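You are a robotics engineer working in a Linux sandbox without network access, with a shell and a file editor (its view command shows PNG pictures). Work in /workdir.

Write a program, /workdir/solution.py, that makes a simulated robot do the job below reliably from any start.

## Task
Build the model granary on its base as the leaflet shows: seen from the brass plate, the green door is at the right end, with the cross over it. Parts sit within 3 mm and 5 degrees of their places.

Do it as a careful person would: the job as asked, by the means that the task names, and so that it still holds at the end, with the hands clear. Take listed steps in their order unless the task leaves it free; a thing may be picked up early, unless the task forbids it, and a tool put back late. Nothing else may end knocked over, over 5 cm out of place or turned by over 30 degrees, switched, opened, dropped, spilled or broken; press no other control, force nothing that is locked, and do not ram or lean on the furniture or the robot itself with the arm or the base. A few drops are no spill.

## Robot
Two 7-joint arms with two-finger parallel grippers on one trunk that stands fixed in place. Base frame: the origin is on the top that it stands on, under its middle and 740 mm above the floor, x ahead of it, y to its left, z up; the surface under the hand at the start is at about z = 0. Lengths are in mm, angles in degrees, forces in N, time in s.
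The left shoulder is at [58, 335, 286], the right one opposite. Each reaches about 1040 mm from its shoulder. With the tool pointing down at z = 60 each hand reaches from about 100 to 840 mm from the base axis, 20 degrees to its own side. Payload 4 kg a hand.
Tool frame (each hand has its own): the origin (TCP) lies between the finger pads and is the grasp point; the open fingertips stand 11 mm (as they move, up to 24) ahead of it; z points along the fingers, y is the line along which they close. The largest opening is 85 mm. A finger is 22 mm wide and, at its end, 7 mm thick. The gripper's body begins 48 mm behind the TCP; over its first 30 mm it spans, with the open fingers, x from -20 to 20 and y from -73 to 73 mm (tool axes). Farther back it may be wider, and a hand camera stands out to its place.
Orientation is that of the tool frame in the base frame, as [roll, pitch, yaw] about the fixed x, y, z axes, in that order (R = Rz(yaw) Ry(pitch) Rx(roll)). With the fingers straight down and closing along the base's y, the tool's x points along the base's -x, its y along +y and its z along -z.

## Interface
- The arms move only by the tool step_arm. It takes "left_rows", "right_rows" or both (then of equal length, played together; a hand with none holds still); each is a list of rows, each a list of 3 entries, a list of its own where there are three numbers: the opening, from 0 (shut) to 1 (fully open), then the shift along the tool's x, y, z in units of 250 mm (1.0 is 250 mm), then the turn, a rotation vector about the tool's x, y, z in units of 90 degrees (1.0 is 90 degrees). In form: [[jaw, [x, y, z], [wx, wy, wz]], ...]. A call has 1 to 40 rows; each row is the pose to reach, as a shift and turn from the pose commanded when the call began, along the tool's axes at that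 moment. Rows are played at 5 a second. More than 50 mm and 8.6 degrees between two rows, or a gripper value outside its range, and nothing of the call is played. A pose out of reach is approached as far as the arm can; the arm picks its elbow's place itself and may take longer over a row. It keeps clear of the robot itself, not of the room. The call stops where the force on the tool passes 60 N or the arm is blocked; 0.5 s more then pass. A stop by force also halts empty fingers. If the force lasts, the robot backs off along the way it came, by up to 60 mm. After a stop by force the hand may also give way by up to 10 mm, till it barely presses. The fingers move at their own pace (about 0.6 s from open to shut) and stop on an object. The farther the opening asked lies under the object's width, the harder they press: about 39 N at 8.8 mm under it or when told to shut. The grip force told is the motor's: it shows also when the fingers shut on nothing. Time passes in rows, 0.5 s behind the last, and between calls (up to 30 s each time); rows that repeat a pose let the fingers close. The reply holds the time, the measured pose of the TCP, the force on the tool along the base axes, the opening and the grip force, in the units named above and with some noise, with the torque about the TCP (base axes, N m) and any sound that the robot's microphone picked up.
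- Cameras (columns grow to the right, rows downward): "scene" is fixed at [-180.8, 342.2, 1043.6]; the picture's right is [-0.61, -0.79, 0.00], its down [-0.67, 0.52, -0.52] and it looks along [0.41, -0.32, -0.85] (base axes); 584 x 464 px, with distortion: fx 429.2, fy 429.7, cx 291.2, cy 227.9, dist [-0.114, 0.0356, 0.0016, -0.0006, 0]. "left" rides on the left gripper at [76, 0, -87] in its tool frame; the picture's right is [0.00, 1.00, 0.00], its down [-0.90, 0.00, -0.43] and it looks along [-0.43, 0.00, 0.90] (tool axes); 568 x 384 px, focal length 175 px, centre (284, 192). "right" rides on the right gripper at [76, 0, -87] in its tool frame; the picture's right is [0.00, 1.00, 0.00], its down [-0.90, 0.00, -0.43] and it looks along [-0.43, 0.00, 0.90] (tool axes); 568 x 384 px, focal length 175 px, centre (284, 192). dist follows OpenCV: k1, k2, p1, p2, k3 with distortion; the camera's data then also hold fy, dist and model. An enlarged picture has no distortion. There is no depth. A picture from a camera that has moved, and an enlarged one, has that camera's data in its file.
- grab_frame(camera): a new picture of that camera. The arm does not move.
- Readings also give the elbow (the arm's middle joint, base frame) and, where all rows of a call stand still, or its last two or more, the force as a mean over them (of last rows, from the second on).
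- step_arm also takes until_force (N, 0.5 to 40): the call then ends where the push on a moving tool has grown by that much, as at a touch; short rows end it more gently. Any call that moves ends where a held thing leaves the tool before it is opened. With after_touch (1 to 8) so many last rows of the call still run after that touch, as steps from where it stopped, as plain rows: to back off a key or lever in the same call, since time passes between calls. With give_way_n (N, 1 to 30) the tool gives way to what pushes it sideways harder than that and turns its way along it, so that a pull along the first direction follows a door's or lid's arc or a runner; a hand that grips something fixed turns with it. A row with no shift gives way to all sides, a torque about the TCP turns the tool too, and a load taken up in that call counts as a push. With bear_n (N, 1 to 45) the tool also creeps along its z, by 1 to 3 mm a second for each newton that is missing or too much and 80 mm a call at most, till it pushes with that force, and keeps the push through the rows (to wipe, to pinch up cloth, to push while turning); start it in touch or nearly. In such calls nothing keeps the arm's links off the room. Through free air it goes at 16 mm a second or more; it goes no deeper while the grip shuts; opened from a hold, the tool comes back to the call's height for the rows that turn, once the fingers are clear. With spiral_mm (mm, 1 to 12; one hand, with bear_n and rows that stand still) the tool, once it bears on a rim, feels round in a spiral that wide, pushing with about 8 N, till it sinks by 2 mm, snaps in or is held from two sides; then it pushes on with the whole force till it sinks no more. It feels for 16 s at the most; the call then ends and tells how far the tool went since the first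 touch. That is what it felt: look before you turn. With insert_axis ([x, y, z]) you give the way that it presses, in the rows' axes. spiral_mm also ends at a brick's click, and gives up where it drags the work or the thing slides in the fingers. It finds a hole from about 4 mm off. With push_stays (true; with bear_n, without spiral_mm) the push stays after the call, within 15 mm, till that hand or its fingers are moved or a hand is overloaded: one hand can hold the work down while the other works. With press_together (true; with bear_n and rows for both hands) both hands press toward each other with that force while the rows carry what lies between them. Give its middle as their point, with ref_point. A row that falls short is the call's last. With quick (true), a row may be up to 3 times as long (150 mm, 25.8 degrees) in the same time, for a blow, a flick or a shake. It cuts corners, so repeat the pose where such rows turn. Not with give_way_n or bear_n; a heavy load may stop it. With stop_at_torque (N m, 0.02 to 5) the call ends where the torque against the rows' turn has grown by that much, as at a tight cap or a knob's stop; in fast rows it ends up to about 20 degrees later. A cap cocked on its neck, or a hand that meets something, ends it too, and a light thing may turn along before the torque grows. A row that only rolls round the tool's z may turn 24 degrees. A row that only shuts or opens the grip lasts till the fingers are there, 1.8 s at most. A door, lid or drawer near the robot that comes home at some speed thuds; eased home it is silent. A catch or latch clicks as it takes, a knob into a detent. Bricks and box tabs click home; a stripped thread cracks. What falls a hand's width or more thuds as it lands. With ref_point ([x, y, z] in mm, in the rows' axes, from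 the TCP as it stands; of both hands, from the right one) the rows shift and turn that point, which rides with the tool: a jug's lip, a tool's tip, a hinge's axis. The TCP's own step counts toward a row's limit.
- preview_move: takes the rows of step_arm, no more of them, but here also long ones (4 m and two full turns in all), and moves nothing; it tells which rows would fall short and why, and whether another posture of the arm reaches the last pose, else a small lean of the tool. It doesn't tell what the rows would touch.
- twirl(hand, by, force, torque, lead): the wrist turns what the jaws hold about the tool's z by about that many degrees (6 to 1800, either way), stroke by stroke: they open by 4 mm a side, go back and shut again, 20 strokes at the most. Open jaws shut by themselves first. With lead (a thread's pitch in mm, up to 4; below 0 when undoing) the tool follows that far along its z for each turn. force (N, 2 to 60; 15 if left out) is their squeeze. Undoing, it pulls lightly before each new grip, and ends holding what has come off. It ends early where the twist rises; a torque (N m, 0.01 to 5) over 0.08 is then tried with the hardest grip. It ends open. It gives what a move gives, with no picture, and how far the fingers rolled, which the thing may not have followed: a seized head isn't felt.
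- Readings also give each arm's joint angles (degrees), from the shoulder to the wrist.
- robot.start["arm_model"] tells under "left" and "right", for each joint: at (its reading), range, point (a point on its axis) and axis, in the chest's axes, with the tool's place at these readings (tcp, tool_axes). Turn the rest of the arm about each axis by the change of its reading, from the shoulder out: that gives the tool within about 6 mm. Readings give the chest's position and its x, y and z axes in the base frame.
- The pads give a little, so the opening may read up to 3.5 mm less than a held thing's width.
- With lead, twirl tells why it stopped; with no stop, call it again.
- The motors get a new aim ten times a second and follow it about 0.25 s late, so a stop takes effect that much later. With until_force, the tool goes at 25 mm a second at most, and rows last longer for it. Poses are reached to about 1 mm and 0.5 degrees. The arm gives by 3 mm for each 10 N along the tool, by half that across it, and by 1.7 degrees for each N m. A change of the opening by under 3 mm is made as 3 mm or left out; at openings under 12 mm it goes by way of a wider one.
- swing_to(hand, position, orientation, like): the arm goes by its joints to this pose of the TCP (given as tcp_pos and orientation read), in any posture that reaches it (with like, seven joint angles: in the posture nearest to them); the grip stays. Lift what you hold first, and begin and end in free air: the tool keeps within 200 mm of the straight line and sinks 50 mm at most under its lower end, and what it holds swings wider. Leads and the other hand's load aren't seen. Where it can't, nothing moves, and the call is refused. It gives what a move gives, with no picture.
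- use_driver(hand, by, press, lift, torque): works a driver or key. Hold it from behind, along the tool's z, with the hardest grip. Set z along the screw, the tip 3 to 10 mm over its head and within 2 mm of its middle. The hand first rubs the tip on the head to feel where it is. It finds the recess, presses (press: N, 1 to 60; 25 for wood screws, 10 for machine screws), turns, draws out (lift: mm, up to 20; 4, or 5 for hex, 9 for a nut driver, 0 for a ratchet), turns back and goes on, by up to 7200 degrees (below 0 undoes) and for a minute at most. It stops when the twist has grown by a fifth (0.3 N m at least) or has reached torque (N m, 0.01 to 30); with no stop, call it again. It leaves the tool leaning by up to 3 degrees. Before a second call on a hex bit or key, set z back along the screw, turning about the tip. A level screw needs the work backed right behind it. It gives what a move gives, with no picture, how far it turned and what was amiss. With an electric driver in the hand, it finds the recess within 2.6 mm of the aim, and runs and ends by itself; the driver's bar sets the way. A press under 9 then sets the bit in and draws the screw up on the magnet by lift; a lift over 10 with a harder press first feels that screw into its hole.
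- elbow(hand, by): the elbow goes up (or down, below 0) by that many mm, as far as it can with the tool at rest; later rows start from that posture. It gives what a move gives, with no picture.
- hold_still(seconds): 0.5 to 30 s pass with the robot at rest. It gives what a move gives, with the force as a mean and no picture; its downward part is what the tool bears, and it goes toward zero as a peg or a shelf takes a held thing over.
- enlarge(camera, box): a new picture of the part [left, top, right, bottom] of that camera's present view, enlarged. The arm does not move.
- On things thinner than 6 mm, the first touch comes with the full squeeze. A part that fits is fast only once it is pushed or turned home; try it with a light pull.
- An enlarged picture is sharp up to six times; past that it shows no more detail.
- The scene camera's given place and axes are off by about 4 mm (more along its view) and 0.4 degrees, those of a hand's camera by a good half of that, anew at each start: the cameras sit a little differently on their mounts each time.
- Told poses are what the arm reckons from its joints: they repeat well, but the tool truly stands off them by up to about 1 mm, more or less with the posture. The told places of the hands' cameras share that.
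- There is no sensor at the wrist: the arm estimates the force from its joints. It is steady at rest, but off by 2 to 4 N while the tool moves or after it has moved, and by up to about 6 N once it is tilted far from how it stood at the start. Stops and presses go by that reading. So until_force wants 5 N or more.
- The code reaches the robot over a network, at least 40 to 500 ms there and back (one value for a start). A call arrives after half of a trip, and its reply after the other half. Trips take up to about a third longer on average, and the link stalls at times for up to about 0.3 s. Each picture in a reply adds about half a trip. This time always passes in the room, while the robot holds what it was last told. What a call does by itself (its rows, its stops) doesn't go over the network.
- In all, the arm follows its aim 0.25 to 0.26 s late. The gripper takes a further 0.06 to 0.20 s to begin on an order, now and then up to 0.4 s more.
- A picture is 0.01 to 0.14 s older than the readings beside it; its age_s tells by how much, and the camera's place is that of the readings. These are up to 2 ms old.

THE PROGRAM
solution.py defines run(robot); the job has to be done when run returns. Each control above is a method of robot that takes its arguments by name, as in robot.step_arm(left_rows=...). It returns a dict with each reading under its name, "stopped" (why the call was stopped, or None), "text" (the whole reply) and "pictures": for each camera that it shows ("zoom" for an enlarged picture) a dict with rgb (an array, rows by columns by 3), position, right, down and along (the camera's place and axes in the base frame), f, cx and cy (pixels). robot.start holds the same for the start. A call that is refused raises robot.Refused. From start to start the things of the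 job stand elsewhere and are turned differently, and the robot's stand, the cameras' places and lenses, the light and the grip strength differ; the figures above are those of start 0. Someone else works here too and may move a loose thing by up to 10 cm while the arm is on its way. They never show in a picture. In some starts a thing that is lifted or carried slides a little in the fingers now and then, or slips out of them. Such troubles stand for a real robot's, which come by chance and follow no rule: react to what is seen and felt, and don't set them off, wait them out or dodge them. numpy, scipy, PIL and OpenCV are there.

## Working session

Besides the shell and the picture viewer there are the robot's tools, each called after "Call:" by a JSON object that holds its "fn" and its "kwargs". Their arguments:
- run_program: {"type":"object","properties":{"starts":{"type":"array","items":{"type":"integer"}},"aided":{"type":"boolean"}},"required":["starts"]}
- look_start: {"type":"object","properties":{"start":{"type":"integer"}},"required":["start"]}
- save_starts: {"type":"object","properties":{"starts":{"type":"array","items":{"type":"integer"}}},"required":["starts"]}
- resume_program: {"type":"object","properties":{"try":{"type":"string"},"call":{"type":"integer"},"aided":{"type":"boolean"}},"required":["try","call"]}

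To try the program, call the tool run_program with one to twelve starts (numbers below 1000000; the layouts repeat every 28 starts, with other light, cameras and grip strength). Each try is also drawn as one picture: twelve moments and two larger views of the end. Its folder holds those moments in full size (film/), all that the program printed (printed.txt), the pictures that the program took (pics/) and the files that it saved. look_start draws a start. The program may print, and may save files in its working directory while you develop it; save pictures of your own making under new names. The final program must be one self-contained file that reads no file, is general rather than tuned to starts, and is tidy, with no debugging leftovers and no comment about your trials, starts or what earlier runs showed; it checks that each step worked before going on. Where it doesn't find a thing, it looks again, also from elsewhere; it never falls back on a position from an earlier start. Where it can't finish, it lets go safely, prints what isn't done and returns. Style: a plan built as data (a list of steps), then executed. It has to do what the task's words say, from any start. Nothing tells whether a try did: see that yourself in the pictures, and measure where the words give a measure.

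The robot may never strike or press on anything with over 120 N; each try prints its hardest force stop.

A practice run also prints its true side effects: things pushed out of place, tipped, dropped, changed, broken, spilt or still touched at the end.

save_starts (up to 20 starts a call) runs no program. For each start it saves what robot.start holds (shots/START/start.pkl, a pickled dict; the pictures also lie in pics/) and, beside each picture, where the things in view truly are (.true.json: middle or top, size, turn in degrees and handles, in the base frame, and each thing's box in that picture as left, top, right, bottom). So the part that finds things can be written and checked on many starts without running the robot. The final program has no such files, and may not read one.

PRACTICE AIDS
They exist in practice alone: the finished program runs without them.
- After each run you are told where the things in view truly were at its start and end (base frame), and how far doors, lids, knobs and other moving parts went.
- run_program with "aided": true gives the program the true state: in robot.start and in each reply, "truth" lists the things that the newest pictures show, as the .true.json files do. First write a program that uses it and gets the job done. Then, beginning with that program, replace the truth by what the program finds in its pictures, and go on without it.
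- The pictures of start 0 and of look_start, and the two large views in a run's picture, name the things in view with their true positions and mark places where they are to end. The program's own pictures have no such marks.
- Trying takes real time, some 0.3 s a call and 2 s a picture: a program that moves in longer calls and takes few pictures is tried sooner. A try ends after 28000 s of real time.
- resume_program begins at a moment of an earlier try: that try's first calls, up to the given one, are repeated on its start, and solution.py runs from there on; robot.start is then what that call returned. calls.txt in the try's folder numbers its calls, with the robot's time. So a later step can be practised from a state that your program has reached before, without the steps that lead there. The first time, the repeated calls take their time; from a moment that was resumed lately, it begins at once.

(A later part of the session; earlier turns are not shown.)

View /workdir/v/a.png

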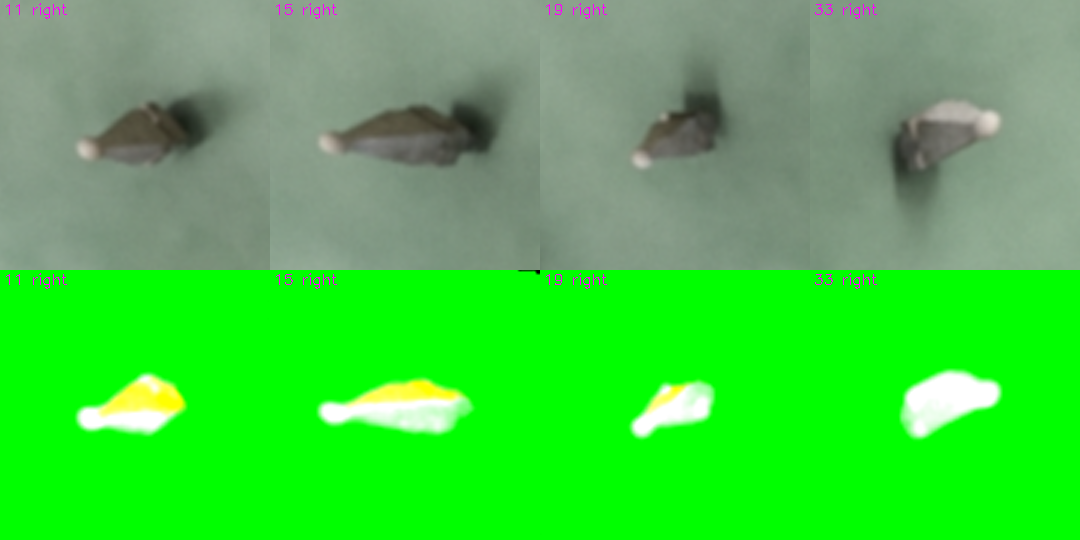

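```bash
cd /workdir; ls; wc -l src/*.py; cat src/a_geom.py src/b_grip.py src/c_parts.py
```

```text
build.sh
core.py
dev.py
devlog.py
devtail.py
e1.py
e2.py
e3.py
e4.py
e5.py
e6.py
e7.py
e8.py
e9.py
fake.py
geo.py
lib0.py
m1.py
m2.py
m3.py
m4.py
m5.py
mk.sh
mont.py
mountL0.pkl
mountR0.pkl
pics
rs.py
runs
sf.py
shots
solution.py
src
start0
t1.py
t10.py
t11.py
t12.py
t13.py
t14.py
t15.py
t16.py
t2.py
t3.py
t4.py
t5.py
t6.py
t7.py
t8.py
t9.py
v
  215 src/a_geom.py
   30 src/b_grip.py
  112 src/c_parts.py
  206 src/d_fit.py
   47 src/e_table.py
  172 src/f_arm.py
  140 src/g_find.py
  241 src/h_cell.py
   94 src/i_plan.py
   20 src/j_steps.py
  203 src/k_build.py
 1480 total
"""Build the model granary on its base, as its leaflet shows.

The hand cameras survey the table, and every thing is found by matching its known shape.  Each part
is then measured, picked up, measured again in the hand beside its seat, lowered by feel and checked.
Lengths are in mm and angles in degrees; a pose is a 4 x 4 matrix in the robot's base frame.
"""
import functools
import itertools
from collections import namedtuple

import cv2
import numpy as np
from scipy import ndimage
from scipy.spatial import ConvexHull, cKDTree
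from scipy.spatial.transform import Rotation

UP = np.array([0.0, 0.0, 1.0])
DOWN = np.diag([-1.0, 1.0, -1.0, 1.0])


class Trouble(Exception):
    """A step did not work."""


# ---------------------------------------------------------------- poses

def shift(x=0.0, y=0.0, z=0.0):
    pose = np.eye(4)
    pose[:3, 3] = x, y, z
    return pose


def turn(x=0.0, y=0.0, z=0.0):
    """The pose turned by a rotation vector."""
    pose = np.eye(4)
    pose[:3, :3] = Rotation.from_rotvec([x, y, z], degrees=True).as_matrix()
    return pose


def inverse(pose):
    back = np.eye(4)
    back[:3, :3] = pose[:3, :3].T
    back[:3, 3] = -pose[:3, 3] @ pose[:3, :3]
    return back


def carry(pose, points):
    return np.asarray(points, float) @ pose[:3, :3].T + pose[:3, 3]


def nudge(pose, move):
    """The pose shifted by move[:3] and turned about its own origin by move[3:], in base axes."""
    moved = turn(*move[3:]) @ pose
    moved[:3, 3] = pose[:3, 3] + move[:3]
    return moved


def offset(start, end):
    """The move that nudges one pose into another."""
    spin = Rotation.from_matrix(end[:3, :3] @ start[:3, :3].T).as_rotvec(degrees=True)
    return np.concatenate([end[:3, 3] - start[:3, 3], spin])


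def apart(start, end):
    """Distance and angle between two poses."""
    move = offset(start, end)
    return np.linalg.norm(move[:3]), np.linalg.norm(move[3:])


def unit(vectors):
    return vectors / (np.linalg.norm(vectors, axis=-1, keepdims=True) + 1e-12)


def bearing(vector):
    return np.degrees(np.arctan2(vector[1], vector[0]))


def wrap(angle):
    return (angle + 180.0) % 360.0 - 180.0


# ---------------------------------------------------------------- shapes

def box(x, y, z):
    """Corners of a box; each extent is a pair of bounds or a centred width."""
    spans = [span if np.ndim(span) else (-span / 2, span / 2) for span in (x, y, z)]
    return np.array(list(itertools.product(*spans)), float)


def oblong(width, depth, z, x=0.0, y=0.0):
    return np.array([[x + a * width / 2, y + b * depth / 2, z] for a, b in ((-1, -1), (1, -1), (1, 1), (-1, 1))])


def circle(diameter, z, x=0.0, y=0.0, sides=24):
    angles = np.arange(sides) * 2 * np.pi / sides
    return np.column_stack([x + diameter / 2 * np.cos(angles), y + diameter / 2 * np.sin(angles), np.full(sides, z)])


def loft(*outlines):
    return np.vstack(outlines)


def slab(x, profile):
    """A (y, z) profile drawn out along x."""
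    return np.array([[end, y, z] for end in x for y, z in profile], float)


def mirrored(points, axis):
    return points * np.where(np.arange(3) == axis, -1, 1)


class Solid:
    """A convex piece, as its face planes and the edges between them."""

    def __init__(self, corners):
        hull = ConvexHull(corners)
        self.corners = hull.points[hull.vertices]
        self.planes = np.unique(hull.equations.round(5) + 0.0, axis=0)
        self.centre = (self.corners.min(0) + self.corners.max(0)) / 2
        self.radius = np.linalg.norm(self.corners - self.centre, axis=1).max()
        self.triangles = hull.points[hull.simplices]
        self.edges = []
        for face, others in enumerate(hull.neighbors):
            for k, other in enumerate(others):
                normals = hull.equations[[face, other], :3]
                if other > face and normals[0] @ normals[1] < 0.99999:
                    self.edges.append([*hull.points[np.delete(hull.simplices[face], k)], *normals])
        self.edges = np.array(self.edges)

    def distance(self, points):
        """At most the distance to the surface; below zero inside."""
        return (points @ self.planes[:, :3].T + self.planes[:, 3]).max(-1)

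    def blocks(self, eye, points):
        """Which of the points this piece hides from the eye."""
        start = self.planes[:, :3] @ eye + self.planes[:, 3] + 0.15
        slope = (points - eye) @ self.planes[:, :3].T
        reach = -start / np.where(np.abs(slope) < 1e-9, 1e-9, slope)
        enter = np.where(slope <= -1e-9, reach, 0.0).max(1)
        leave = np.where(slope > -1e-9, reach, 1.0).min(1)
        return np.maximum(enter, 0.0) < np.minimum(leave, 1.0)


class Shape:
    """Convex pieces, and marks: outlines of holes and panels, each with the normal of its face."""

    def __init__(self, pieces, marks=()):
        self.solids = [Solid(piece) for piece in pieces]
        self.corners = np.vstack([solid.corners for solid in self.solids])
        self.centre = (self.corners.min(0) + self.corners.max(0)) / 2
        self.radius = np.linalg.norm(self.corners - self.centre, axis=1).max()
        edges = [edge for solid in self.solids for edge in solid.edges]
        edges += [[a, b, normal, normal] for outline, normal in marks for a, b in zip(outline, np.roll(outline, 1, 0))]
        self.edges = np.array(edges, float)
        self._skins = {}

    def distance(self, points):
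        return np.min([solid.distance(points) for solid in self.solids], axis=0)

    def skin(self, spacing):
        """Points spread over the surface."""
        if spacing not in self._skins:
            points = []
            for a, b, c in np.vstack([solid.triangles for solid in self.solids]):
                steps = int(np.ceil(max(np.linalg.norm(side) for side in (b - a, c - a, c - b)) * 2 / spacing))
                i, j = np.triu_indices(steps + 1)
                points.append(a + np.outer(i, b - a) / steps + np.outer(steps - j, c - a) / steps)
            points = np.vstack([self.corners] + points)
            first = np.unique(np.round(points / spacing), axis=0, return_index=True)[1]
            self._skins[spacing] = points[np.union1d(first, np.arange(len(self.corners)))]
        return self._skins[spacing]


Body = namedtuple("Body", "shape pose")


def lowest(body):
    return carry(body.pose, body.shape.corners)[:, 2].min()


def strut(start, end, diameter):
    """A round bar between two points."""
    across = unit(np.cross(end - start, [0.1, 0.2, 1.0]))
    ring = circle(diameter, 0.0, sides=8)[:, :2] @ [across, np.cross(unit(end - start), across)]
    return loft(start + ring, end + ring)


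def hidden(eye, points, bodies):
    """Which of the points the bodies hide from the eye."""
    covered = np.zeros(len(points), bool)
    rays = unit(points - eye)
    for shape, pose in bodies:
        near = np.linalg.norm(np.cross(rays, carry(pose, shape.centre) - eye), axis=1) < shape.radius
        near &= ~covered
        if near.any():
            back = inverse(pose)
            local_eye, local = carry(back, eye), carry(back, points[near])
            covered[near] = np.any([solid.blocks(local_eye, local) for solid in shape.solids], axis=0)
    return covered


def clearance(points, bodies, enough):
    """How near the points come to the bodies, if that is less than enough."""
    least = enough
    for shape, pose in bodies:
        near = np.linalg.norm(points - carry(pose, shape.centre), axis=1) < shape.radius + least
        if near.any():
            local = carry(inverse(pose), points[near])
            for solid in shape.solids:
                close = local[np.linalg.norm(local - solid.centre, axis=1) < solid.radius + least]
                if len(close):
                    least = min(least, solid.distance(close).min())
    return least


# ---------------------------------------------------------------- the gripper

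OPENING = 85.0
WRIST = 309.5
_grippers = {}


def fingertip(width):
    """How far the fingertips stand ahead of the TCP at an opening."""
    return 24.2 - 57.15 + np.sqrt(57.15 ** 2 - (width / 2 - 5.3) ** 2)


def gripper(width):
    """The hand's shape at an opening, as (fingers, everything behind them)."""
    width = round(2 * width) / 2
    if width not in _grippers:
        y, z = width / 2, fingertip(width)
        finger = [box(22, (y, y + 7.5), (z - 37.5, z)), box(16, (y + 7.5, y + 14.5), (z - 40, z - 7))]
        linkage = slab((-19.5, 19.5), [(y + 1, z - 39), (y + 17, z - 38), (y + 34, z - 47), (73, -70), (70, -96), (8, -80)])
        hand = [linkage, mirrored(linkage, 1), box(40, 84, (-95, -47)),
                loft(circle(80, -85, sides=10), circle(80, -230, sides=10)),
                loft(circle(80, -230, sides=10), circle(110, -300, sides=10), circle(100, -360, sides=10)),
                box((-57, -30), 34, (-123, -81)), box((35, 80), 96, (-176, -135))]
        _grippers[width] = Shape(finger + [mirrored(piece, 1) for piece in finger]), Shape(hand)
    return _grippers[width]


CAMERA_CASE = Shape([box((38, 98), 28, (-125, -80))])


# ---------------------------------------------------------------- the kit

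Grip = namedtuple("Grip", "point heading width depths")
Grasp = namedtuple("Grasp", "tool width cost")
GAP = 13.0


class Kind:
    """A sort of thing: its shape and paint, how many turns about z look alike, where fingers can take it,
    how else it may rest, and what it carries at the start."""

    def __init__(self, name, shape, paint, turns, grips=(), rests=(), cargo=()):
        self.name, self.shape, self.paint, self.grips, self.cargo = name, shape, paint, grips, cargo
        self.small = shape.radius < 50.0
        self.regrasp = 8.0 if turns > 2 else 20.0 if self.small else 1000.0
        self.symmetries = np.array([turn(z=360.0 * k / turns) for k in range(turns)])
        self.rests = [shift(z=-carry(rest, shape.corners)[:, 2].min()) @ rest for rest in (np.eye(4), *rests)]

    def grasps(self):
        """Tool poses in the thing's frame: each grip, from either side, tilted about the line of closing."""
        skin, found = self.shape.skin(1.5 if self.small else 3.0), []
        sides = (-90, 90) if len(self.symmetries) == 1 else (-90,)
        for rank, grip in enumerate(self.grips):
            for side, tilt, depth, aside in itertools.product(sides, range(-90, 91, 10), grip.depths, (0, -4, 4, -7.5, 7.5)):
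                tips = shift(*grip.point) @ turn(z=grip.heading + side) @ DOWN @ turn(y=tilt) @ shift(aside, 0.0, depth)
                x, y, z = carry(inverse(tips), skin).T
                width = 2 * np.abs(y[(np.abs(x) < 12.5) & (z < 1.5) & (z > -39.0)]).max()
                if width < grip.width + 2.0:
                    tool = tips @ shift(z=-fingertip(width))
                    hand = [Body(gripper(width)[1], tool)] + [Body(shape, tool) for shape in gripper(width + GAP)]
                    if clearance(skin, hand, 2.0) >= 2.0:
                        cost = (tilt / 30) ** 2 + (aside / 6) ** 2 + 0.7 * grip.depths.index(depth) + 0.4 * rank
                        found.append(Grasp(tool, width, cost))
        return found


def gable_shape(panels):
    slope = 28.0 / 47.0
    inner = [(-34.5, 0), (34.5, 0), (34.5, 94 - 34.5 * slope), (0, 94), (-34.5, 94 - 34.5 * slope)]
    rib = box((-8, -2.7), (41.75, 47), (0, 66.5))
    pieces = [slab((-2.7, 8), [(-47, 0), (47, 0), (47, 66), (0, 94), (-47, 66)]), slab((-8, -2.7), inner),
              rib, mirrored(rib, 1), box(9.4, 40, (-10, 0))]
    marks = [(np.array([[8.3, y, z] for y, z in ((left, low), (right, low), (right, high), (left, high))]), np.eye(3)[0])
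             for left, right, low, high in panels]
    return Shape(pieces, marks)


def finial_shape(*top):
    return Shape([loft(oblong(5, 9, 0), box(8, 12, (1.5, 10.1))), box(16.1, 16.1, (10.1, 18.2)), *top])


SOCKETS = [(x, y) for x in (-78.0, 0.0, 78.0) for y in (-29.1, 29.1)]
ENDS = (103.8, -103.8)
ROOF_SLOPE = slab((-121.4, 121.4), [(0, 40.25), (60.2, 4.65), (58.1, 0), (0, 34.6)])
BALL = loft(*(circle(8.2 * np.cos(a), 50.2 + 4.1 * np.sin(a), sides=12) for a in np.radians(range(-75, 76, 30))))

BASE = Kind("base", Shape([box(270, 140, (0, 22)), box(70, (-70.5, -70), (4, 19))],
                          [(oblong(15, 15, 22, x, y), UP) for x, y in SOCKETS]), "grey", 1)
PILLAR = Kind("pillar", Shape([box(13.5, 13.5, (0, 10.6)), loft(oblong(23.1, 23.1, 10.6), oblong(17.3, 17.3, 56)),
                               loft(circle(5.9, 56, sides=12), circle(5.9, 74, sides=12), circle(2.9, 77, sides=12))]),
              "grey", 4, [Grip((0, 0, 44), 0, 20.0, (14, 7))], [turn(y=angle) for angle in (93.65, 72, 50, 115)])
CAPSTONE = Kind("capstone", Shape([loft(circle(41.5, 0), circle(41.9, 7.55), circle(7.3, 10.5))], [(circle(7.3, 10.55, sides=12), UP)]),
                "grey", 24, [Grip((0, 0, 4.4), 0, 41.5, (3.2, 2.2))])
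FLOOR = Kind("floor", Shape([box(232, 100, (0, 12)), box(47, 25, (12, 36.5))],
                            [(circle(8.2, 12, x, y, 12), UP) for x, y in SOCKETS] + [(oblong(10.4, 41, 12, x), UP) for x in ENDS]),
             "grey", 2, [Grip((0, 0, 24), 90, 25.0, (9, 5)), Grip((0, 0, 24), 0, 47.0, (9, 5))])
GABLE_GRIPS = [Grip((0, 0, 72), 0, 16.0, (14,)), Grip((0, 22, 62), 0, 16.0, (12,)), Grip((0, -22, 62), 0, 16.0, (12,))]
DOOR_GABLE = Kind("door gable", gable_shape([(-18, 18, 3.5, 59)]), "grey", 1, GABLE_GRIPS)
PLAIN_GABLE = Kind("plain gable", gable_shape([]), "grey", 1, GABLE_GRIPS)
WALL = Kind("wall", Shape([box(199.3, 6.1, (0, 64.5))]), "red", 2, [Grip((x, 0, 54), 90, 6.1, (14, 6)) for x in (0, 35, -35, 70, -70)])
ROOF = Kind("roof", Shape([ROOF_SLOPE, mirrored(ROOF_SLOPE, 1), box(186.5, 13.8, (35, 51.2))]
                          + [box((x - 10.4, x + 10.4), 20.85, (35, 57.25)) for x in ENDS],
                          [(oblong(8.95, 12.9, 57.25, x), UP) for x in ENDS]), "red", 2, [Grip((0, 0, 45), 90, 13.8, (5, 3))])
CROSS = Kind("cross", finial_shape(box(7.9, 7.9, (18.2, 60)), box(7.9, 34, (40.1, 47))), "grey", 2,
             [Grip((0, 0, 44), 0, 7.9, (14, 4)), Grip((0, 0, 43.5), 90, 34.0, (9, 3))], [turn(y=angle) for angle in (95, 72, 50)])
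PINNACLE = Kind("pinnacle", finial_shape(loft(box(14.1, 14.1, (18.2, 27.2)), oblong(4.8, 4.8, 47)), BALL), "grey", 2,
                [Grip((0, 0, 18), heading, 16.1, (5, 2)) for heading in (0, 90)], [turn(y=angle) for angle in (97, 72, 50)])
GABLE_RACK = Kind("gable rack", Shape([box(210, 70, (0, 16.6))], [(oblong(9, 13, 16.6, x), UP) for x in (-82, 82)]), "wood", 2,
                  cargo=[(PLAIN_GABLE, turn(z=yaw) @ shift(28, 0, 16.6)) for yaw in (0, 180)])
WALL_RACK = Kind("wall rack", Shape([box(221.3, 70.6, (0, 16.4))]), "wood", 2, cargo=[(WALL, shift(0, y, 6.7)) for y in (-20, 20)])
TRAY = Kind("tray", Shape([box(149.5, 93, (0, 16.4))]), "wood", 2)
LEAFLET = Kind("leaflet", Shape([slab((-212.5, 212.5), [(-95, 0), (95, 0), (0, 283)])]), "grey", 2)
MAST = Shape([loft(circle(96, 0, sides=12), circle(96, 100, sides=12)), box((-110, 84), 70, (98, 125)),
              loft(circle(46, 125, sides=8), circle(46, 700, -60, sides=8))])


Panel = namedtuple("Panel", "name inner outer normal area hue")


def lattice(xs, ys, zs):
    return np.array(list(itertools.product(xs, ys, zs)), float)


BRASS_PLATE = Panel("brass plate", lattice(range(-28, 29, 8), [-70.6], (9, 11.5, 14)), lattice((-70, -60, -50, 50, 60, 70), [-70.6], (9, 11.5, 14)),
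                    np.array([0.0, -1.0, 0.0]), 1050.0, np.array([1.0, 0.0, -1.0]))
GREEN_DOOR = Panel("green door", lattice([8.4], (-10, -4, 4, 10), range(12, 53, 8)), lattice([8.4], (-38, -30, 30, 38), range(12, 53, 8)),
                   np.array([1.0, 0.0, 0.0]), 2000.0, np.array([-1.0, 1.0, 0.0]))


class Thing:
    """One thing on the table, where it was last seen."""

    def __init__(self, kind, pose):
        self.kind, self.shape, self.pose = kind, kind.shape, pose
        self.place = self.carrier = None

    @property
    def body(self):
        return Body(self.shape, self.pose)
```

```bash
cd /workdir; cat src/d_fit.py src/e_table.py src/f_arm.py
```

```text
# ---------------------------------------------------------------- pictures and fitting shapes to them

class View:
    """A picture with its camera's pose (x right, y down, z ahead) and whatever of the robot is in the way."""

    def __init__(self, picture, mount=np.eye(4), screens=()):
        self.rgb, self.focus = picture["rgb"], picture["f"]
        self.centre = np.array([picture["cx"], picture["cy"]]) - 0.5
        self.size = np.array(self.rgb.shape[1::-1])
        self.lens = np.array([[self.focus, 0.0, self.centre[0]], [0.0, self.focus, self.centre[1]], [0.0, 0.0, 1.0]])
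        if "dist" in picture:
            self.rgb = cv2.undistort(self.rgb, self.lens, np.array(picture["dist"]))
        self.told = np.eye(4)
        self.told[:3] = np.column_stack([picture[key] for key in ("right", "down", "along", "position")])
        self.remount(mount)
        self.screens = list(screens)
        self.tint = self.paints = self._smooth = None

    def remount(self, mount):
        self.pose = self.told @ mount
        self.eye = self.pose[:3, 3]

    def project(self, points):
        local = (points - self.eye) @ self.pose[:3, :3]
        return self.centre + self.focus * local[..., :2] / np.maximum(local[..., 2:], 1e-3)

    def shows(self, pixels, margin=0):
        return ((pixels >= margin) & (pixels <= self.size - 1 - margin)).all(-1)

    def silhouette(self, bodies):
        """The pixels that the bodies cover."""
        mask = np.zeros(self.size[::-1], np.uint8)
        for shape, pose in bodies:
            middle = (carry(pose, shape.centre) - self.eye) @ self.pose[:3, :3]
            slack = shape.radius * np.hypot(self.focus, self.size.max() + np.abs(self.centre).max())
            if np.any(np.abs(self.focus * middle[:2] + (self.centre - self.size / 2) * middle[2]) > self.size / 2 * middle[2] + slack):
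                continue
            for solid in shape.solids:
                ends = carry(pose, solid.edges[:, :2])
                depth = (ends - self.eye) @ self.pose[:3, 2] - 15.0
                ends, depth = ends[depth.max(1) > 0], depth[depth.max(1) > 0]
                if len(ends):
                    behind = np.minimum(depth, 0.0) / np.minimum(depth - depth[:, ::-1], -1e-9)
                    pixels = self.project(ends + behind[..., None] * (ends[:, ::-1] - ends)).reshape(-1, 2)
                    cv2.fillConvexPoly(mask, cv2.convexHull(np.round(pixels * 4).astype(np.int32)), 1, shift=2)
        return mask > 0

    def colours(self, pixels):
        if self._smooth is None:
            self._smooth = cv2.GaussianBlur(self.rgb.astype(np.float32), (0, 0), 0.7)
        flat = pixels.reshape(len(pixels), -1, 2).astype(np.float32)
        found = cv2.remap(self._smooth, flat, None, cv2.INTER_LINEAR, borderMode=cv2.BORDER_REPLICATE)
        return found.reshape(pixels.shape[:-1] + (3,))


Trace = namedtuple("Trace", "points pixels normals levers contrast scale")
Fit = namedtuple("Fit", "pose support count")


def edge_points(body, view, others, pitch):
    """Points on those edges of a body that the view shows, and the stretch of edge that each stands for."""
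    shape, pose = body
    ends, normals = carry(pose, shape.edges[:, :2]), shape.edges[:, 2:] @ pose[:3, :3].T
    facing = np.einsum("ekj,ej->ek", normals, unit(view.eye - ends.mean(1)))
    sharp = np.einsum("ej,ej->e", normals[:, 0], normals[:, 1])
    sharp = (sharp < 0.8) | (sharp > 0.99999)
    ends = ends[(facing.max(1) > 0.08) & sharp | (facing.max(1) > 0) & (facing.min(1) <= 0) & ~sharp]
    ends = ends[((ends - view.eye) @ view.pose[:3, 2] > 20).all(1)]
    lengths = np.linalg.norm(np.diff(view.project(ends), axis=1)[:, 0], axis=1)
    counts = np.where(lengths > 1.0, np.clip(np.round(lengths / pitch), 1, 300), 0).astype(int)
    edge = np.repeat(np.arange(len(ends)), counts)
    stretch = (ends[edge, 1] - ends[edge, 0]) / counts[edge, None]
    points = ends[edge, 0] + stretch * (np.arange(len(edge)) - (np.cumsum(counts) - counts)[edge] + 0.5)[:, None]
    keep = view.shows(view.project(points), 3)
    keep[keep] = ~hidden(view.eye, points[keep], [body, *others, *view.screens])
    return points[keep], stretch[keep]


def trace(body, view, others, reach, pitch):
    """The contrast across a body's edges, out to reach pixels, and how a move of the body shifts each edge."""
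    points, stretch = edge_points(body, view, others, pitch)
    if not len(points):
        return None
    pixels = view.project(points)
    along = view.project(points + stretch / 2) - view.project(points - stretch / 2)
    normals = unit(along) @ np.array([[0.0, 1.0], [-1.0, 0.0]])
    across = np.arange(-reach - 1, reach + 2)[:, None, None] * normals[:, None, None]
    strips = pixels[:, None, None] + across + np.linspace(-0.4, 0.4, 5)[:, None] * along[:, None, None]
    profile = view.colours(strips).mean(2)
    contrast = np.linalg.norm(profile[:, 2:] - profile[:, :-2], axis=2) / (0.02 * profile[:, 1:-1].mean(2) + 2.0)
    pull = np.stack([((view.project(points + 0.01 * axis) - pixels) * normals).sum(1) / 0.01 for axis in np.eye(3)], 1)
    levers = np.hstack([pull, np.radians(np.cross(points - body.pose[:3, 3], pull))])
    return Trace(points, pixels, normals, levers, contrast, np.linalg.norm(pull, axis=1))


def traces(body, views, others, reach, pitch=7.0):
    found = [one for one in (trace(body, view, others, reach, pitch) for view in views) if one]
    return Trace(*map(np.concatenate, zip(*found))) if found else None


def edginess(contrast):
    """From 0 for grain to 1 for a plain edge."""
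    return contrast ** 2 / (contrast ** 2 + 9.0)


def nearest_edges(found):
    """For each point, the offset in pixels of the edge that suits it best, and how plain that edge is."""
    contrast = found.contrast
    reach = contrast.shape[1] // 2
    before, middle, after = contrast[:, :-2], contrast[:, 1:-1], contrast[:, 2:]
    offsets = np.arange(1 - reach, reach)
    merit = np.where((middle >= before) & (middle > after), edginess(middle), 0.0)
    rows, best = np.arange(len(merit)), (merit * np.exp(-(offsets / reach) ** 2 * 1.5)).argmax(1)
    before, middle, after = before[rows, best], middle[rows, best], after[rows, best]
    fraction = np.clip((after - before) / np.maximum(2 * (2 * middle - before - after), 1e-6), -0.5, 0.5)
    return offsets[best] + fraction, merit[rows, best]


def search(body, views, others, axes):
    """The best pose within the moves spanned by the columns of axes, by random trials on a blurred edge score."""
    dice = np.random.default_rng(0)
    pose = body.pose
    for share in (1.0, 0.35):
        probe = traces(Body(body.shape, pose), views, others, 1, 14.0)
        if probe is None:
            break
        reach = int(np.clip(np.percentile(np.abs(probe.levers @ axes).sum(1), 80) * share, 4, 90))
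        found = traces(Body(body.shape, pose), views, others, reach, max(7.0, len(probe.points) / 25.0))
        merit = edginess(found.contrast)
        merit = merit * (found.contrast >= ndimage.maximum_filter1d(found.contrast, 3, axis=1))
        merit = ndimage.maximum_filter1d(merit, 1 + 2 * (reach // 20), axis=1)
        merit = np.pad(ndimage.gaussian_filter1d(merit, 0.6 + reach / 25, axis=1), ((0, 0), (1, 1)))
        levers = (found.levers @ axes).astype(np.float32)
        rows = np.arange(len(merit)) * merit.shape[1]
        trials = dice.uniform(-share, share, (4000, axes.shape[1]))
        trials[0] = 0.0
        for spread in (0.12, 0.05, 0.02, 0.0):
            places = np.clip(trials.astype(np.float32) @ levers.T + (reach + 1.5), 0, 2 * reach + 2).astype(int)
            scores = merit.ravel()[places + rows].mean(1) * (1.0 - 0.05 * (trials ** 2).mean(1))
            best = trials[np.argsort(-scores)[:20]]
            trials = np.vstack([best, best.repeat(40, 0) + dice.normal(0, spread * share, (800, axes.shape[1]))])
        pose = nudge(pose, axes @ best[0])
    return pose


def solve(levers, offsets, merit, strayed, tolerance):
    """The step that takes up most of the offsets, heeding neither stray ones nor moves that they leave open."""
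    step = np.zeros(len(strayed))
    for _ in range(6):
        weighted = levers.T * merit / (1.0 + ((offsets - levers @ step) / tolerance) ** 2) ** 2 / 4.0
        step = np.linalg.solve(weighted @ levers + np.eye(len(step)), weighted @ offsets - strayed)
    return step


def settle(body, views, others, axes, prior):
    """The pose that lays the body's edges on the nearest ones in the views, staying loosely near the prior."""
    pose, support, count = body.pose, 0.0, 0
    for reach in (6, 4, 3):
        found = traces(Body(body.shape, pose), views, others, reach)
        if found is None:
            return Fit(pose, 0.0, 0)
        offsets, merit = nearest_edges(found)
        levers = found.levers @ axes
        strayed = np.linalg.lstsq(axes, offset(prior, pose), rcond=None)[0]
        step = solve(levers, offsets, merit, strayed, reach / 4)
        pose = nudge(pose, axes @ step)
        support, count = np.mean(merit * np.exp(-((offsets - levers @ step) / 1.5) ** 2)), len(merit)
    return Fit(pose, support, count)


def freedom(slack, frame=np.eye(4)):
    """Moves of the given sizes along and about a frame's axes, as columns; a size of zero leaves one out."""
    return (np.kron(np.eye(2), frame[:3, :3]) * slack)[:, np.array(slack) > 0]


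def fit(body, views, others, wide, fine):
    """Search for a body within the wide moves, then settle it with the fine ones."""
    pose = body.pose if wide is None else search(body, views, others, wide)
    return settle(Body(body.shape, pose), views, others, fine, body.pose)


def calibrate(views, bodies):
    """How one camera sits on its mount, from its views of bodies that stand on the table."""
    poses, mount = [body.pose for body in bodies], np.zeros(6)
    sliding = freedom((4.0, 4.0, 0.0, 0.0, 0.0, 2.0))
    slack = np.array([3.0, 3.0, 5.0, 0.3, 0.3, 0.3])
    for reach in (18, 14, 12, 10, 8, 6, 5, 4, 3, 3):
        for view in views:
            view.remount(nudge(np.eye(4), mount))
        placed = [Body(body.shape, pose) for body, pose in zip(bodies, poses)]
        levers, offsets, merits = [np.zeros((0, 6 + 3 * len(bodies)))], [[]], [[]]
        for view, (k, body) in itertools.product(views, enumerate(placed)):
            found = trace(body, view, placed[:k] + placed[k + 1:], reach, 14.0)
            if found:
                pull, rows = found.levers[:, :3], np.zeros((len(found.points), levers[0].shape[1]))
                rows[:, :6] = -np.hstack([pull, np.radians(np.cross(found.points - view.eye, pull))]) @ freedom(slack, view.pose)
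                rows[:, 6 + 3 * k:9 + 3 * k] = found.levers @ sliding
                for collected, values in zip((levers, offsets, merits), (rows, *nearest_edges(found))):
                    collected.append(values)
        strayed = np.concatenate([mount / slack, np.zeros(3 * len(bodies))])
        step = solve(*map(np.concatenate, (levers, offsets, merits)), strayed, reach / 4)
        mount = mount + step[:6] * slack
        poses = [nudge(pose, sliding @ move) for pose, move in zip(poses, step[6:].reshape(-1, 3))]
    return nudge(np.eye(4), mount)


# ---------------------------------------------------------------- the table top

class Grid:
    """Square cells over a part of the table, as the pixels of a map: x along its rows, y down its columns."""

    def __init__(self, low, high, cell):
        self.low, self.cell = np.array(low, float), cell
        self.size = tuple(int(count) for count in np.ceil((np.array(high) - low) / cell))
        self.points = np.stack(np.meshgrid(*map(np.arange, self.size)), -1) * cell + self.low

    def rectify(self, view, image, level):
        """The view's image laid on the plane at that height; zero where it shows nothing."""
        plane = np.array([[self.cell, 0, self.low[0]], [0, self.cell, self.low[1]], [0, 0, level], [0, 0, 1]])
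        mapping = view.lens @ inverse(view.pose)[:3] @ plane
        flat = cv2.warpPerspective(image, mapping, self.size, flags=cv2.INTER_LINEAR | cv2.WARP_INVERSE_MAP)
        flat[np.add.outer(mapping[2, 1] * np.arange(self.size[1]), mapping[2, 0] * np.arange(self.size[0])) < -mapping[2, 2]] = 0
        return flat


def tints(view):
    """How much greener than red, and than blue, each pixel is."""
    logs = np.log(cv2.GaussianBlur(view.rgb.astype(np.float32), (0, 0), 0.8) + 6.0)
    return logs[..., 1] - logs[..., 0], logs[..., 1] - logs[..., 2]


def table_tint(views):
    """The tints of the green table top in one camera's views."""
    red, blue = np.concatenate([np.reshape(tints(view), (2, -1)) for view in views], axis=1)
    counts, bounds = np.histogram(red, 40, (0.1, 0.5))
    green = np.abs(red - bounds[ndimage.gaussian_filter1d(counts, 2.0, mode="constant").argmax()]) < 0.05
    return np.median(red[green]), np.median(blue[green])


def table_outline(views):
    """The corners of the rectangle round all the table top that the views show."""
    grid = Grid((-1000, -1600), (1800, 1600), 8.0)
    green = np.zeros(grid.size[::-1], bool)
    for view in views:
        mask = ndimage.binary_opening(tints(view)[0] > table_tint([view])[0] - 0.09, iterations=2)
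        green |= grid.rectify(view, mask.astype(np.float32), 0.0) > 0.5
    labels, count = ndimage.label(ndimage.binary_closing(ndimage.binary_opening(green, iterations=2), iterations=5))
    if not count:
        raise Trouble("the table is not in view")
    points = grid.points[labels == 1 + np.bincount(labels.ravel())[1:].argmax()]
    return cv2.boxPoints(cv2.minAreaRect(points.astype(np.float32))).astype(float)


# ---------------------------------------------------------------- one arm

UPPER_ARM, FOREARM, FULL_REACH = 421.0, 314.5, 728.0


def between(start, end, step):
    """Poses along the straight way from one pose to another, the last included."""
    move = offset(start, end)
    count = int(max(1, np.ceil(np.linalg.norm(move[:3]) / step), np.ceil(np.linalg.norm(move[3:]) / 7.0)))
    return [nudge(start, move * k / count) for k in range(1, count + 1)]


class Arm:
    """Moves one hand, and takes its pictures."""

    def __init__(self, robot, name):
        self.robot, self.name = robot, name
        model = robot.start["arm_model"][name]
        self.shoulder = np.array([*model["point"][0][:2], model["point"][1][2]]) + robot.start["chest position"]
        self.side = np.sign(self.shoulder[1])
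        self.column = Shape([loft(*(circle(98, z, *self.shoulder[:2], 12) for z in (0, 335)))])
        self.mount = np.eye(4)
        self.tint = self.load = self.held = self.grasp = None
        self.shunned = []
        self.read(robot.start)
        self.aim, self.jaw = self.pose, min(self.width, OPENING)
        self.lens = inverse(self.pose) @ View(robot.start["pictures"][name]).told

    def read(self, reply):
        self.pose = shift(*reply[self.name + "_tcp_pos"])
        self.pose[:3, :3] = Rotation.from_euler("xyz", reply[self.name + "_orientation"], degrees=True).as_matrix()
        self.width = reply[self.name + "_gripper_width"]
        self.squeeze = reply[self.name + "_finger_force"]
        self.force = np.array(reply[self.name + "_ft_force"])
        self.joints = np.array(reply[self.name + "_joint angles"])
        self.elbow = np.array(reply[self.name + "_elbow"])

    def rows(self, poses):
        rows, spin = [], np.zeros(3)
        for pose in poses:
            move = offset(np.eye(4), inverse(self.aim) @ pose)
            spin = min((move[3:] + 360.0 * k * unit(move[3:]) for k in (0, -1, 1)), key=lambda s: np.linalg.norm(s - spin))
            rows.append([self.jaw / OPENING, (move[:3] / 250).tolist(), (spin / 90).tolist()])
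        return {self.name + "_rows": rows}

    def can_follow(self, poses):
        """Whether the robot's own preview finds the poses in reach and clear of itself."""
        try:
            reply = self.robot.preview_move(**self.rows(poses))
        except self.robot.Refused:
            return False
        return not any("short" in key for key in reply)

    def follow(self, poses, **options):
        """Play the poses as rows; returns why the arm stopped early, if it did."""
        while poses:
            count = next((k for k, pose in enumerate(poses[:40]) if apart(self.aim, pose)[1] > 120.0), 40)
            part, poses = poses[:count], poses[count:]
            reply = self.robot.step_arm(**self.rows(part), **options)
            self.read(reply)
            distance, angle = apart(self.pose, part[-1])
            if reply["stopped"] or distance > 4.0 or angle > 2.0:
                self.aim = self.pose
                return reply["stopped"] or "fell short"
            self.aim = part[-1]
        return None

    def move(self, goal, step=40.0, **options):
        return self.follow(between(self.aim, goal, step), **options)

    def set_jaw(self, width):
        self.jaw = float(np.clip(width, 0.0, OPENING))
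        self.follow([self.aim])

    def raise_elbow(self):
        """Bring the elbow back over the line from shoulder to wrist."""
        try:
            self.read(self.robot.elbow(hand=self.name, by=150.0))
        except self.robot.Refused:
            return
        self.aim = self.pose

    def polar(self, pose):
        """A pose about the shoulder: radius, azimuth, height, the tool's lean (two) and its spin from mid range."""
        reach = pose[:2, 3] - self.shoulder[:2]
        local = turn(z=-bearing(reach)) @ pose
        axis = np.cross(-UP, local[:3, 2])
        lean = unit(axis) * np.degrees(np.arctan2(np.linalg.norm(axis), -local[2, 2]))
        spin = bearing((turn(*-lean) @ local)[:3, 0])
        return np.array([np.linalg.norm(reach), bearing(reach), pose[2, 3], lean[0], lean[1], spin])

    def cartesian(self, polar):
        radius, azimuth, height, lean_x, lean_y, spin = polar
        foot = shift(*self.shoulder[:2]) @ turn(z=azimuth) @ shift(radius, 0.0, height)
        return foot @ turn(lean_x, lean_y) @ turn(z=spin + 180.0) @ DOWN

    def polar_now(self):
        polar = self.polar(self.aim)
        wound = -self.side * (self.joints[6] + self.joints[4] * np.cos(np.radians(self.joints[5])))
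        polar[5] = wound + wrap(polar[5] - wound)
        return polar

    def arc(self, start, end):
        """Poses from one polar pose to another, the last included."""
        change = end - start
        length = np.linalg.norm([change[0], np.radians(change[1]) * max(start[0], end[0]), change[2]])
        angle = np.linalg.norm(change[3:5]) + abs(change[5] + change[1]) + 0.3 * abs(change[1])
        count = int(np.ceil(max(length / 42.0, angle / 7.5)))
        return [self.cartesian(start + change * k / count) for k in range(1, count + 1)]

    def raised(self, polar, height):
        """The polar pose at another height, drawn in as far as the arm's reach asks."""
        polar = np.array([polar[0], polar[1], height, *polar[3:]])
        while polar[0] > 400.0 and np.linalg.norm(carry(self.cartesian(polar), -WRIST * UP) - self.shoulder) > FULL_REACH - 3.0:
            polar[0] -= 5.0
        return polar

    def postures(self, poses):
        """For tool poses: how awkward the best posture is (0 is easy, infinite is none), and where its elbow lies."""
        poses = np.asarray(poses)[:, None]
        tool = poses[..., :3, 2]
        reach = poses[..., :3, 3] - WRIST * tool - self.shoulder
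        span = np.linalg.norm(reach, axis=-1, keepdims=True)
        ahead = reach / span
        side = unit(np.cross(UP, ahead))
        out = np.minimum((span ** 2 + UPPER_ARM ** 2 - FOREARM ** 2) / (2 * span), UPPER_ARM - 0.1)
        swivel = np.radians(np.arange(-60.0, 61.0, 10.0))[:, None]
        elbow = out * ahead + np.sqrt(UPPER_ARM ** 2 - out ** 2) * (np.cos(swivel) * np.cross(ahead, side) + np.sin(swivel) * side)
        fore = unit(reach - elbow)
        hinge, wrist = unit(np.cross(elbow, fore)), unit(np.cross(fore, tool))
        cosines = [(hinge * wrist).sum(-1), (fore * tool).sum(-1), -(wrist * poses[..., :3, 1]).sum(-1)]
        roll, bend, spin = np.degrees(np.arccos(np.clip(cosines, -1, 1)))
        span = span[..., 0]
        cost = (swivel[:, 0] / 1.2) ** 2 + (roll / 120.0) ** 2
        for excess in ((20.0 - bend) / 15.0, (bend - 100.0) / 12.0, (spin - 135.0) / 25.0, (span - 700.0) / 28.0, (275.0 - span) / 23.0):
            cost += np.maximum(excess, 0.0) ** 2
        cost[(roll > 160.0) | (bend > 113.0) | (spin > 168.0) | (span < 252.0) | (span > FULL_REACH)] = np.inf
        return cost.min(1), self.shoulder + elbow[np.arange(len(cost)), cost.argmin(1)]

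    def links(self, pose, elbow):
        """The arm from the table to the wrist."""
        pieces = [self.column.corners, strut(self.shoulder, elbow, 120), strut(elbow, carry(pose, -WRIST * UP), 110)]
        return Body(Shape(pieces), np.eye(4))

    def hand(self, pose, width):
        """The gripper at a pose, with what it holds."""
        bodies = [Body(shape, pose) for shape in gripper(width)]
        return bodies + ([Body(self.load.shape, pose @ self.held)] if self.load else [])

    def view_from(self, pose):
        """A blank view with the tool at a pose, to tell what it would show."""
        axes = dict(zip(("right", "down", "along", "position"), (pose @ self.lens)[:3].T))
        blank = dict(axes, rgb=np.zeros((384, 568, 3), np.uint8), f=175.3, cx=284.0, cy=192.0)
        return View(blank, self.mount, self.hand(pose, self.width))

    def enlarge(self, box_):
        reply = self.robot.enlarge(camera=self.name, box=[float(side) for side in box_])
        view = View(reply["pictures"]["zoom"], self.mount)
        self.pose = view.told @ inverse(self.lens)
        view.screens = self.hand(self.pose, self.width)
        view.tint = self.tint
        return view

    def photograph(self, points):
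        """A picture enlarged as far as it can be with the points in it."""
        whole = self.view_from(self.pose)
        pixels = np.clip(whole.project(points), 0, whole.size)
        half = whole.size / 2 * np.clip((np.ptp(pixels, axis=0) / whole.size).max(), 1 / 6, 1.0)
        middle = np.clip((pixels.min(0) + pixels.max(0)) / 2, half, whole.size - half)
        return self.enlarge([*(middle - half), *(middle + half)])
```

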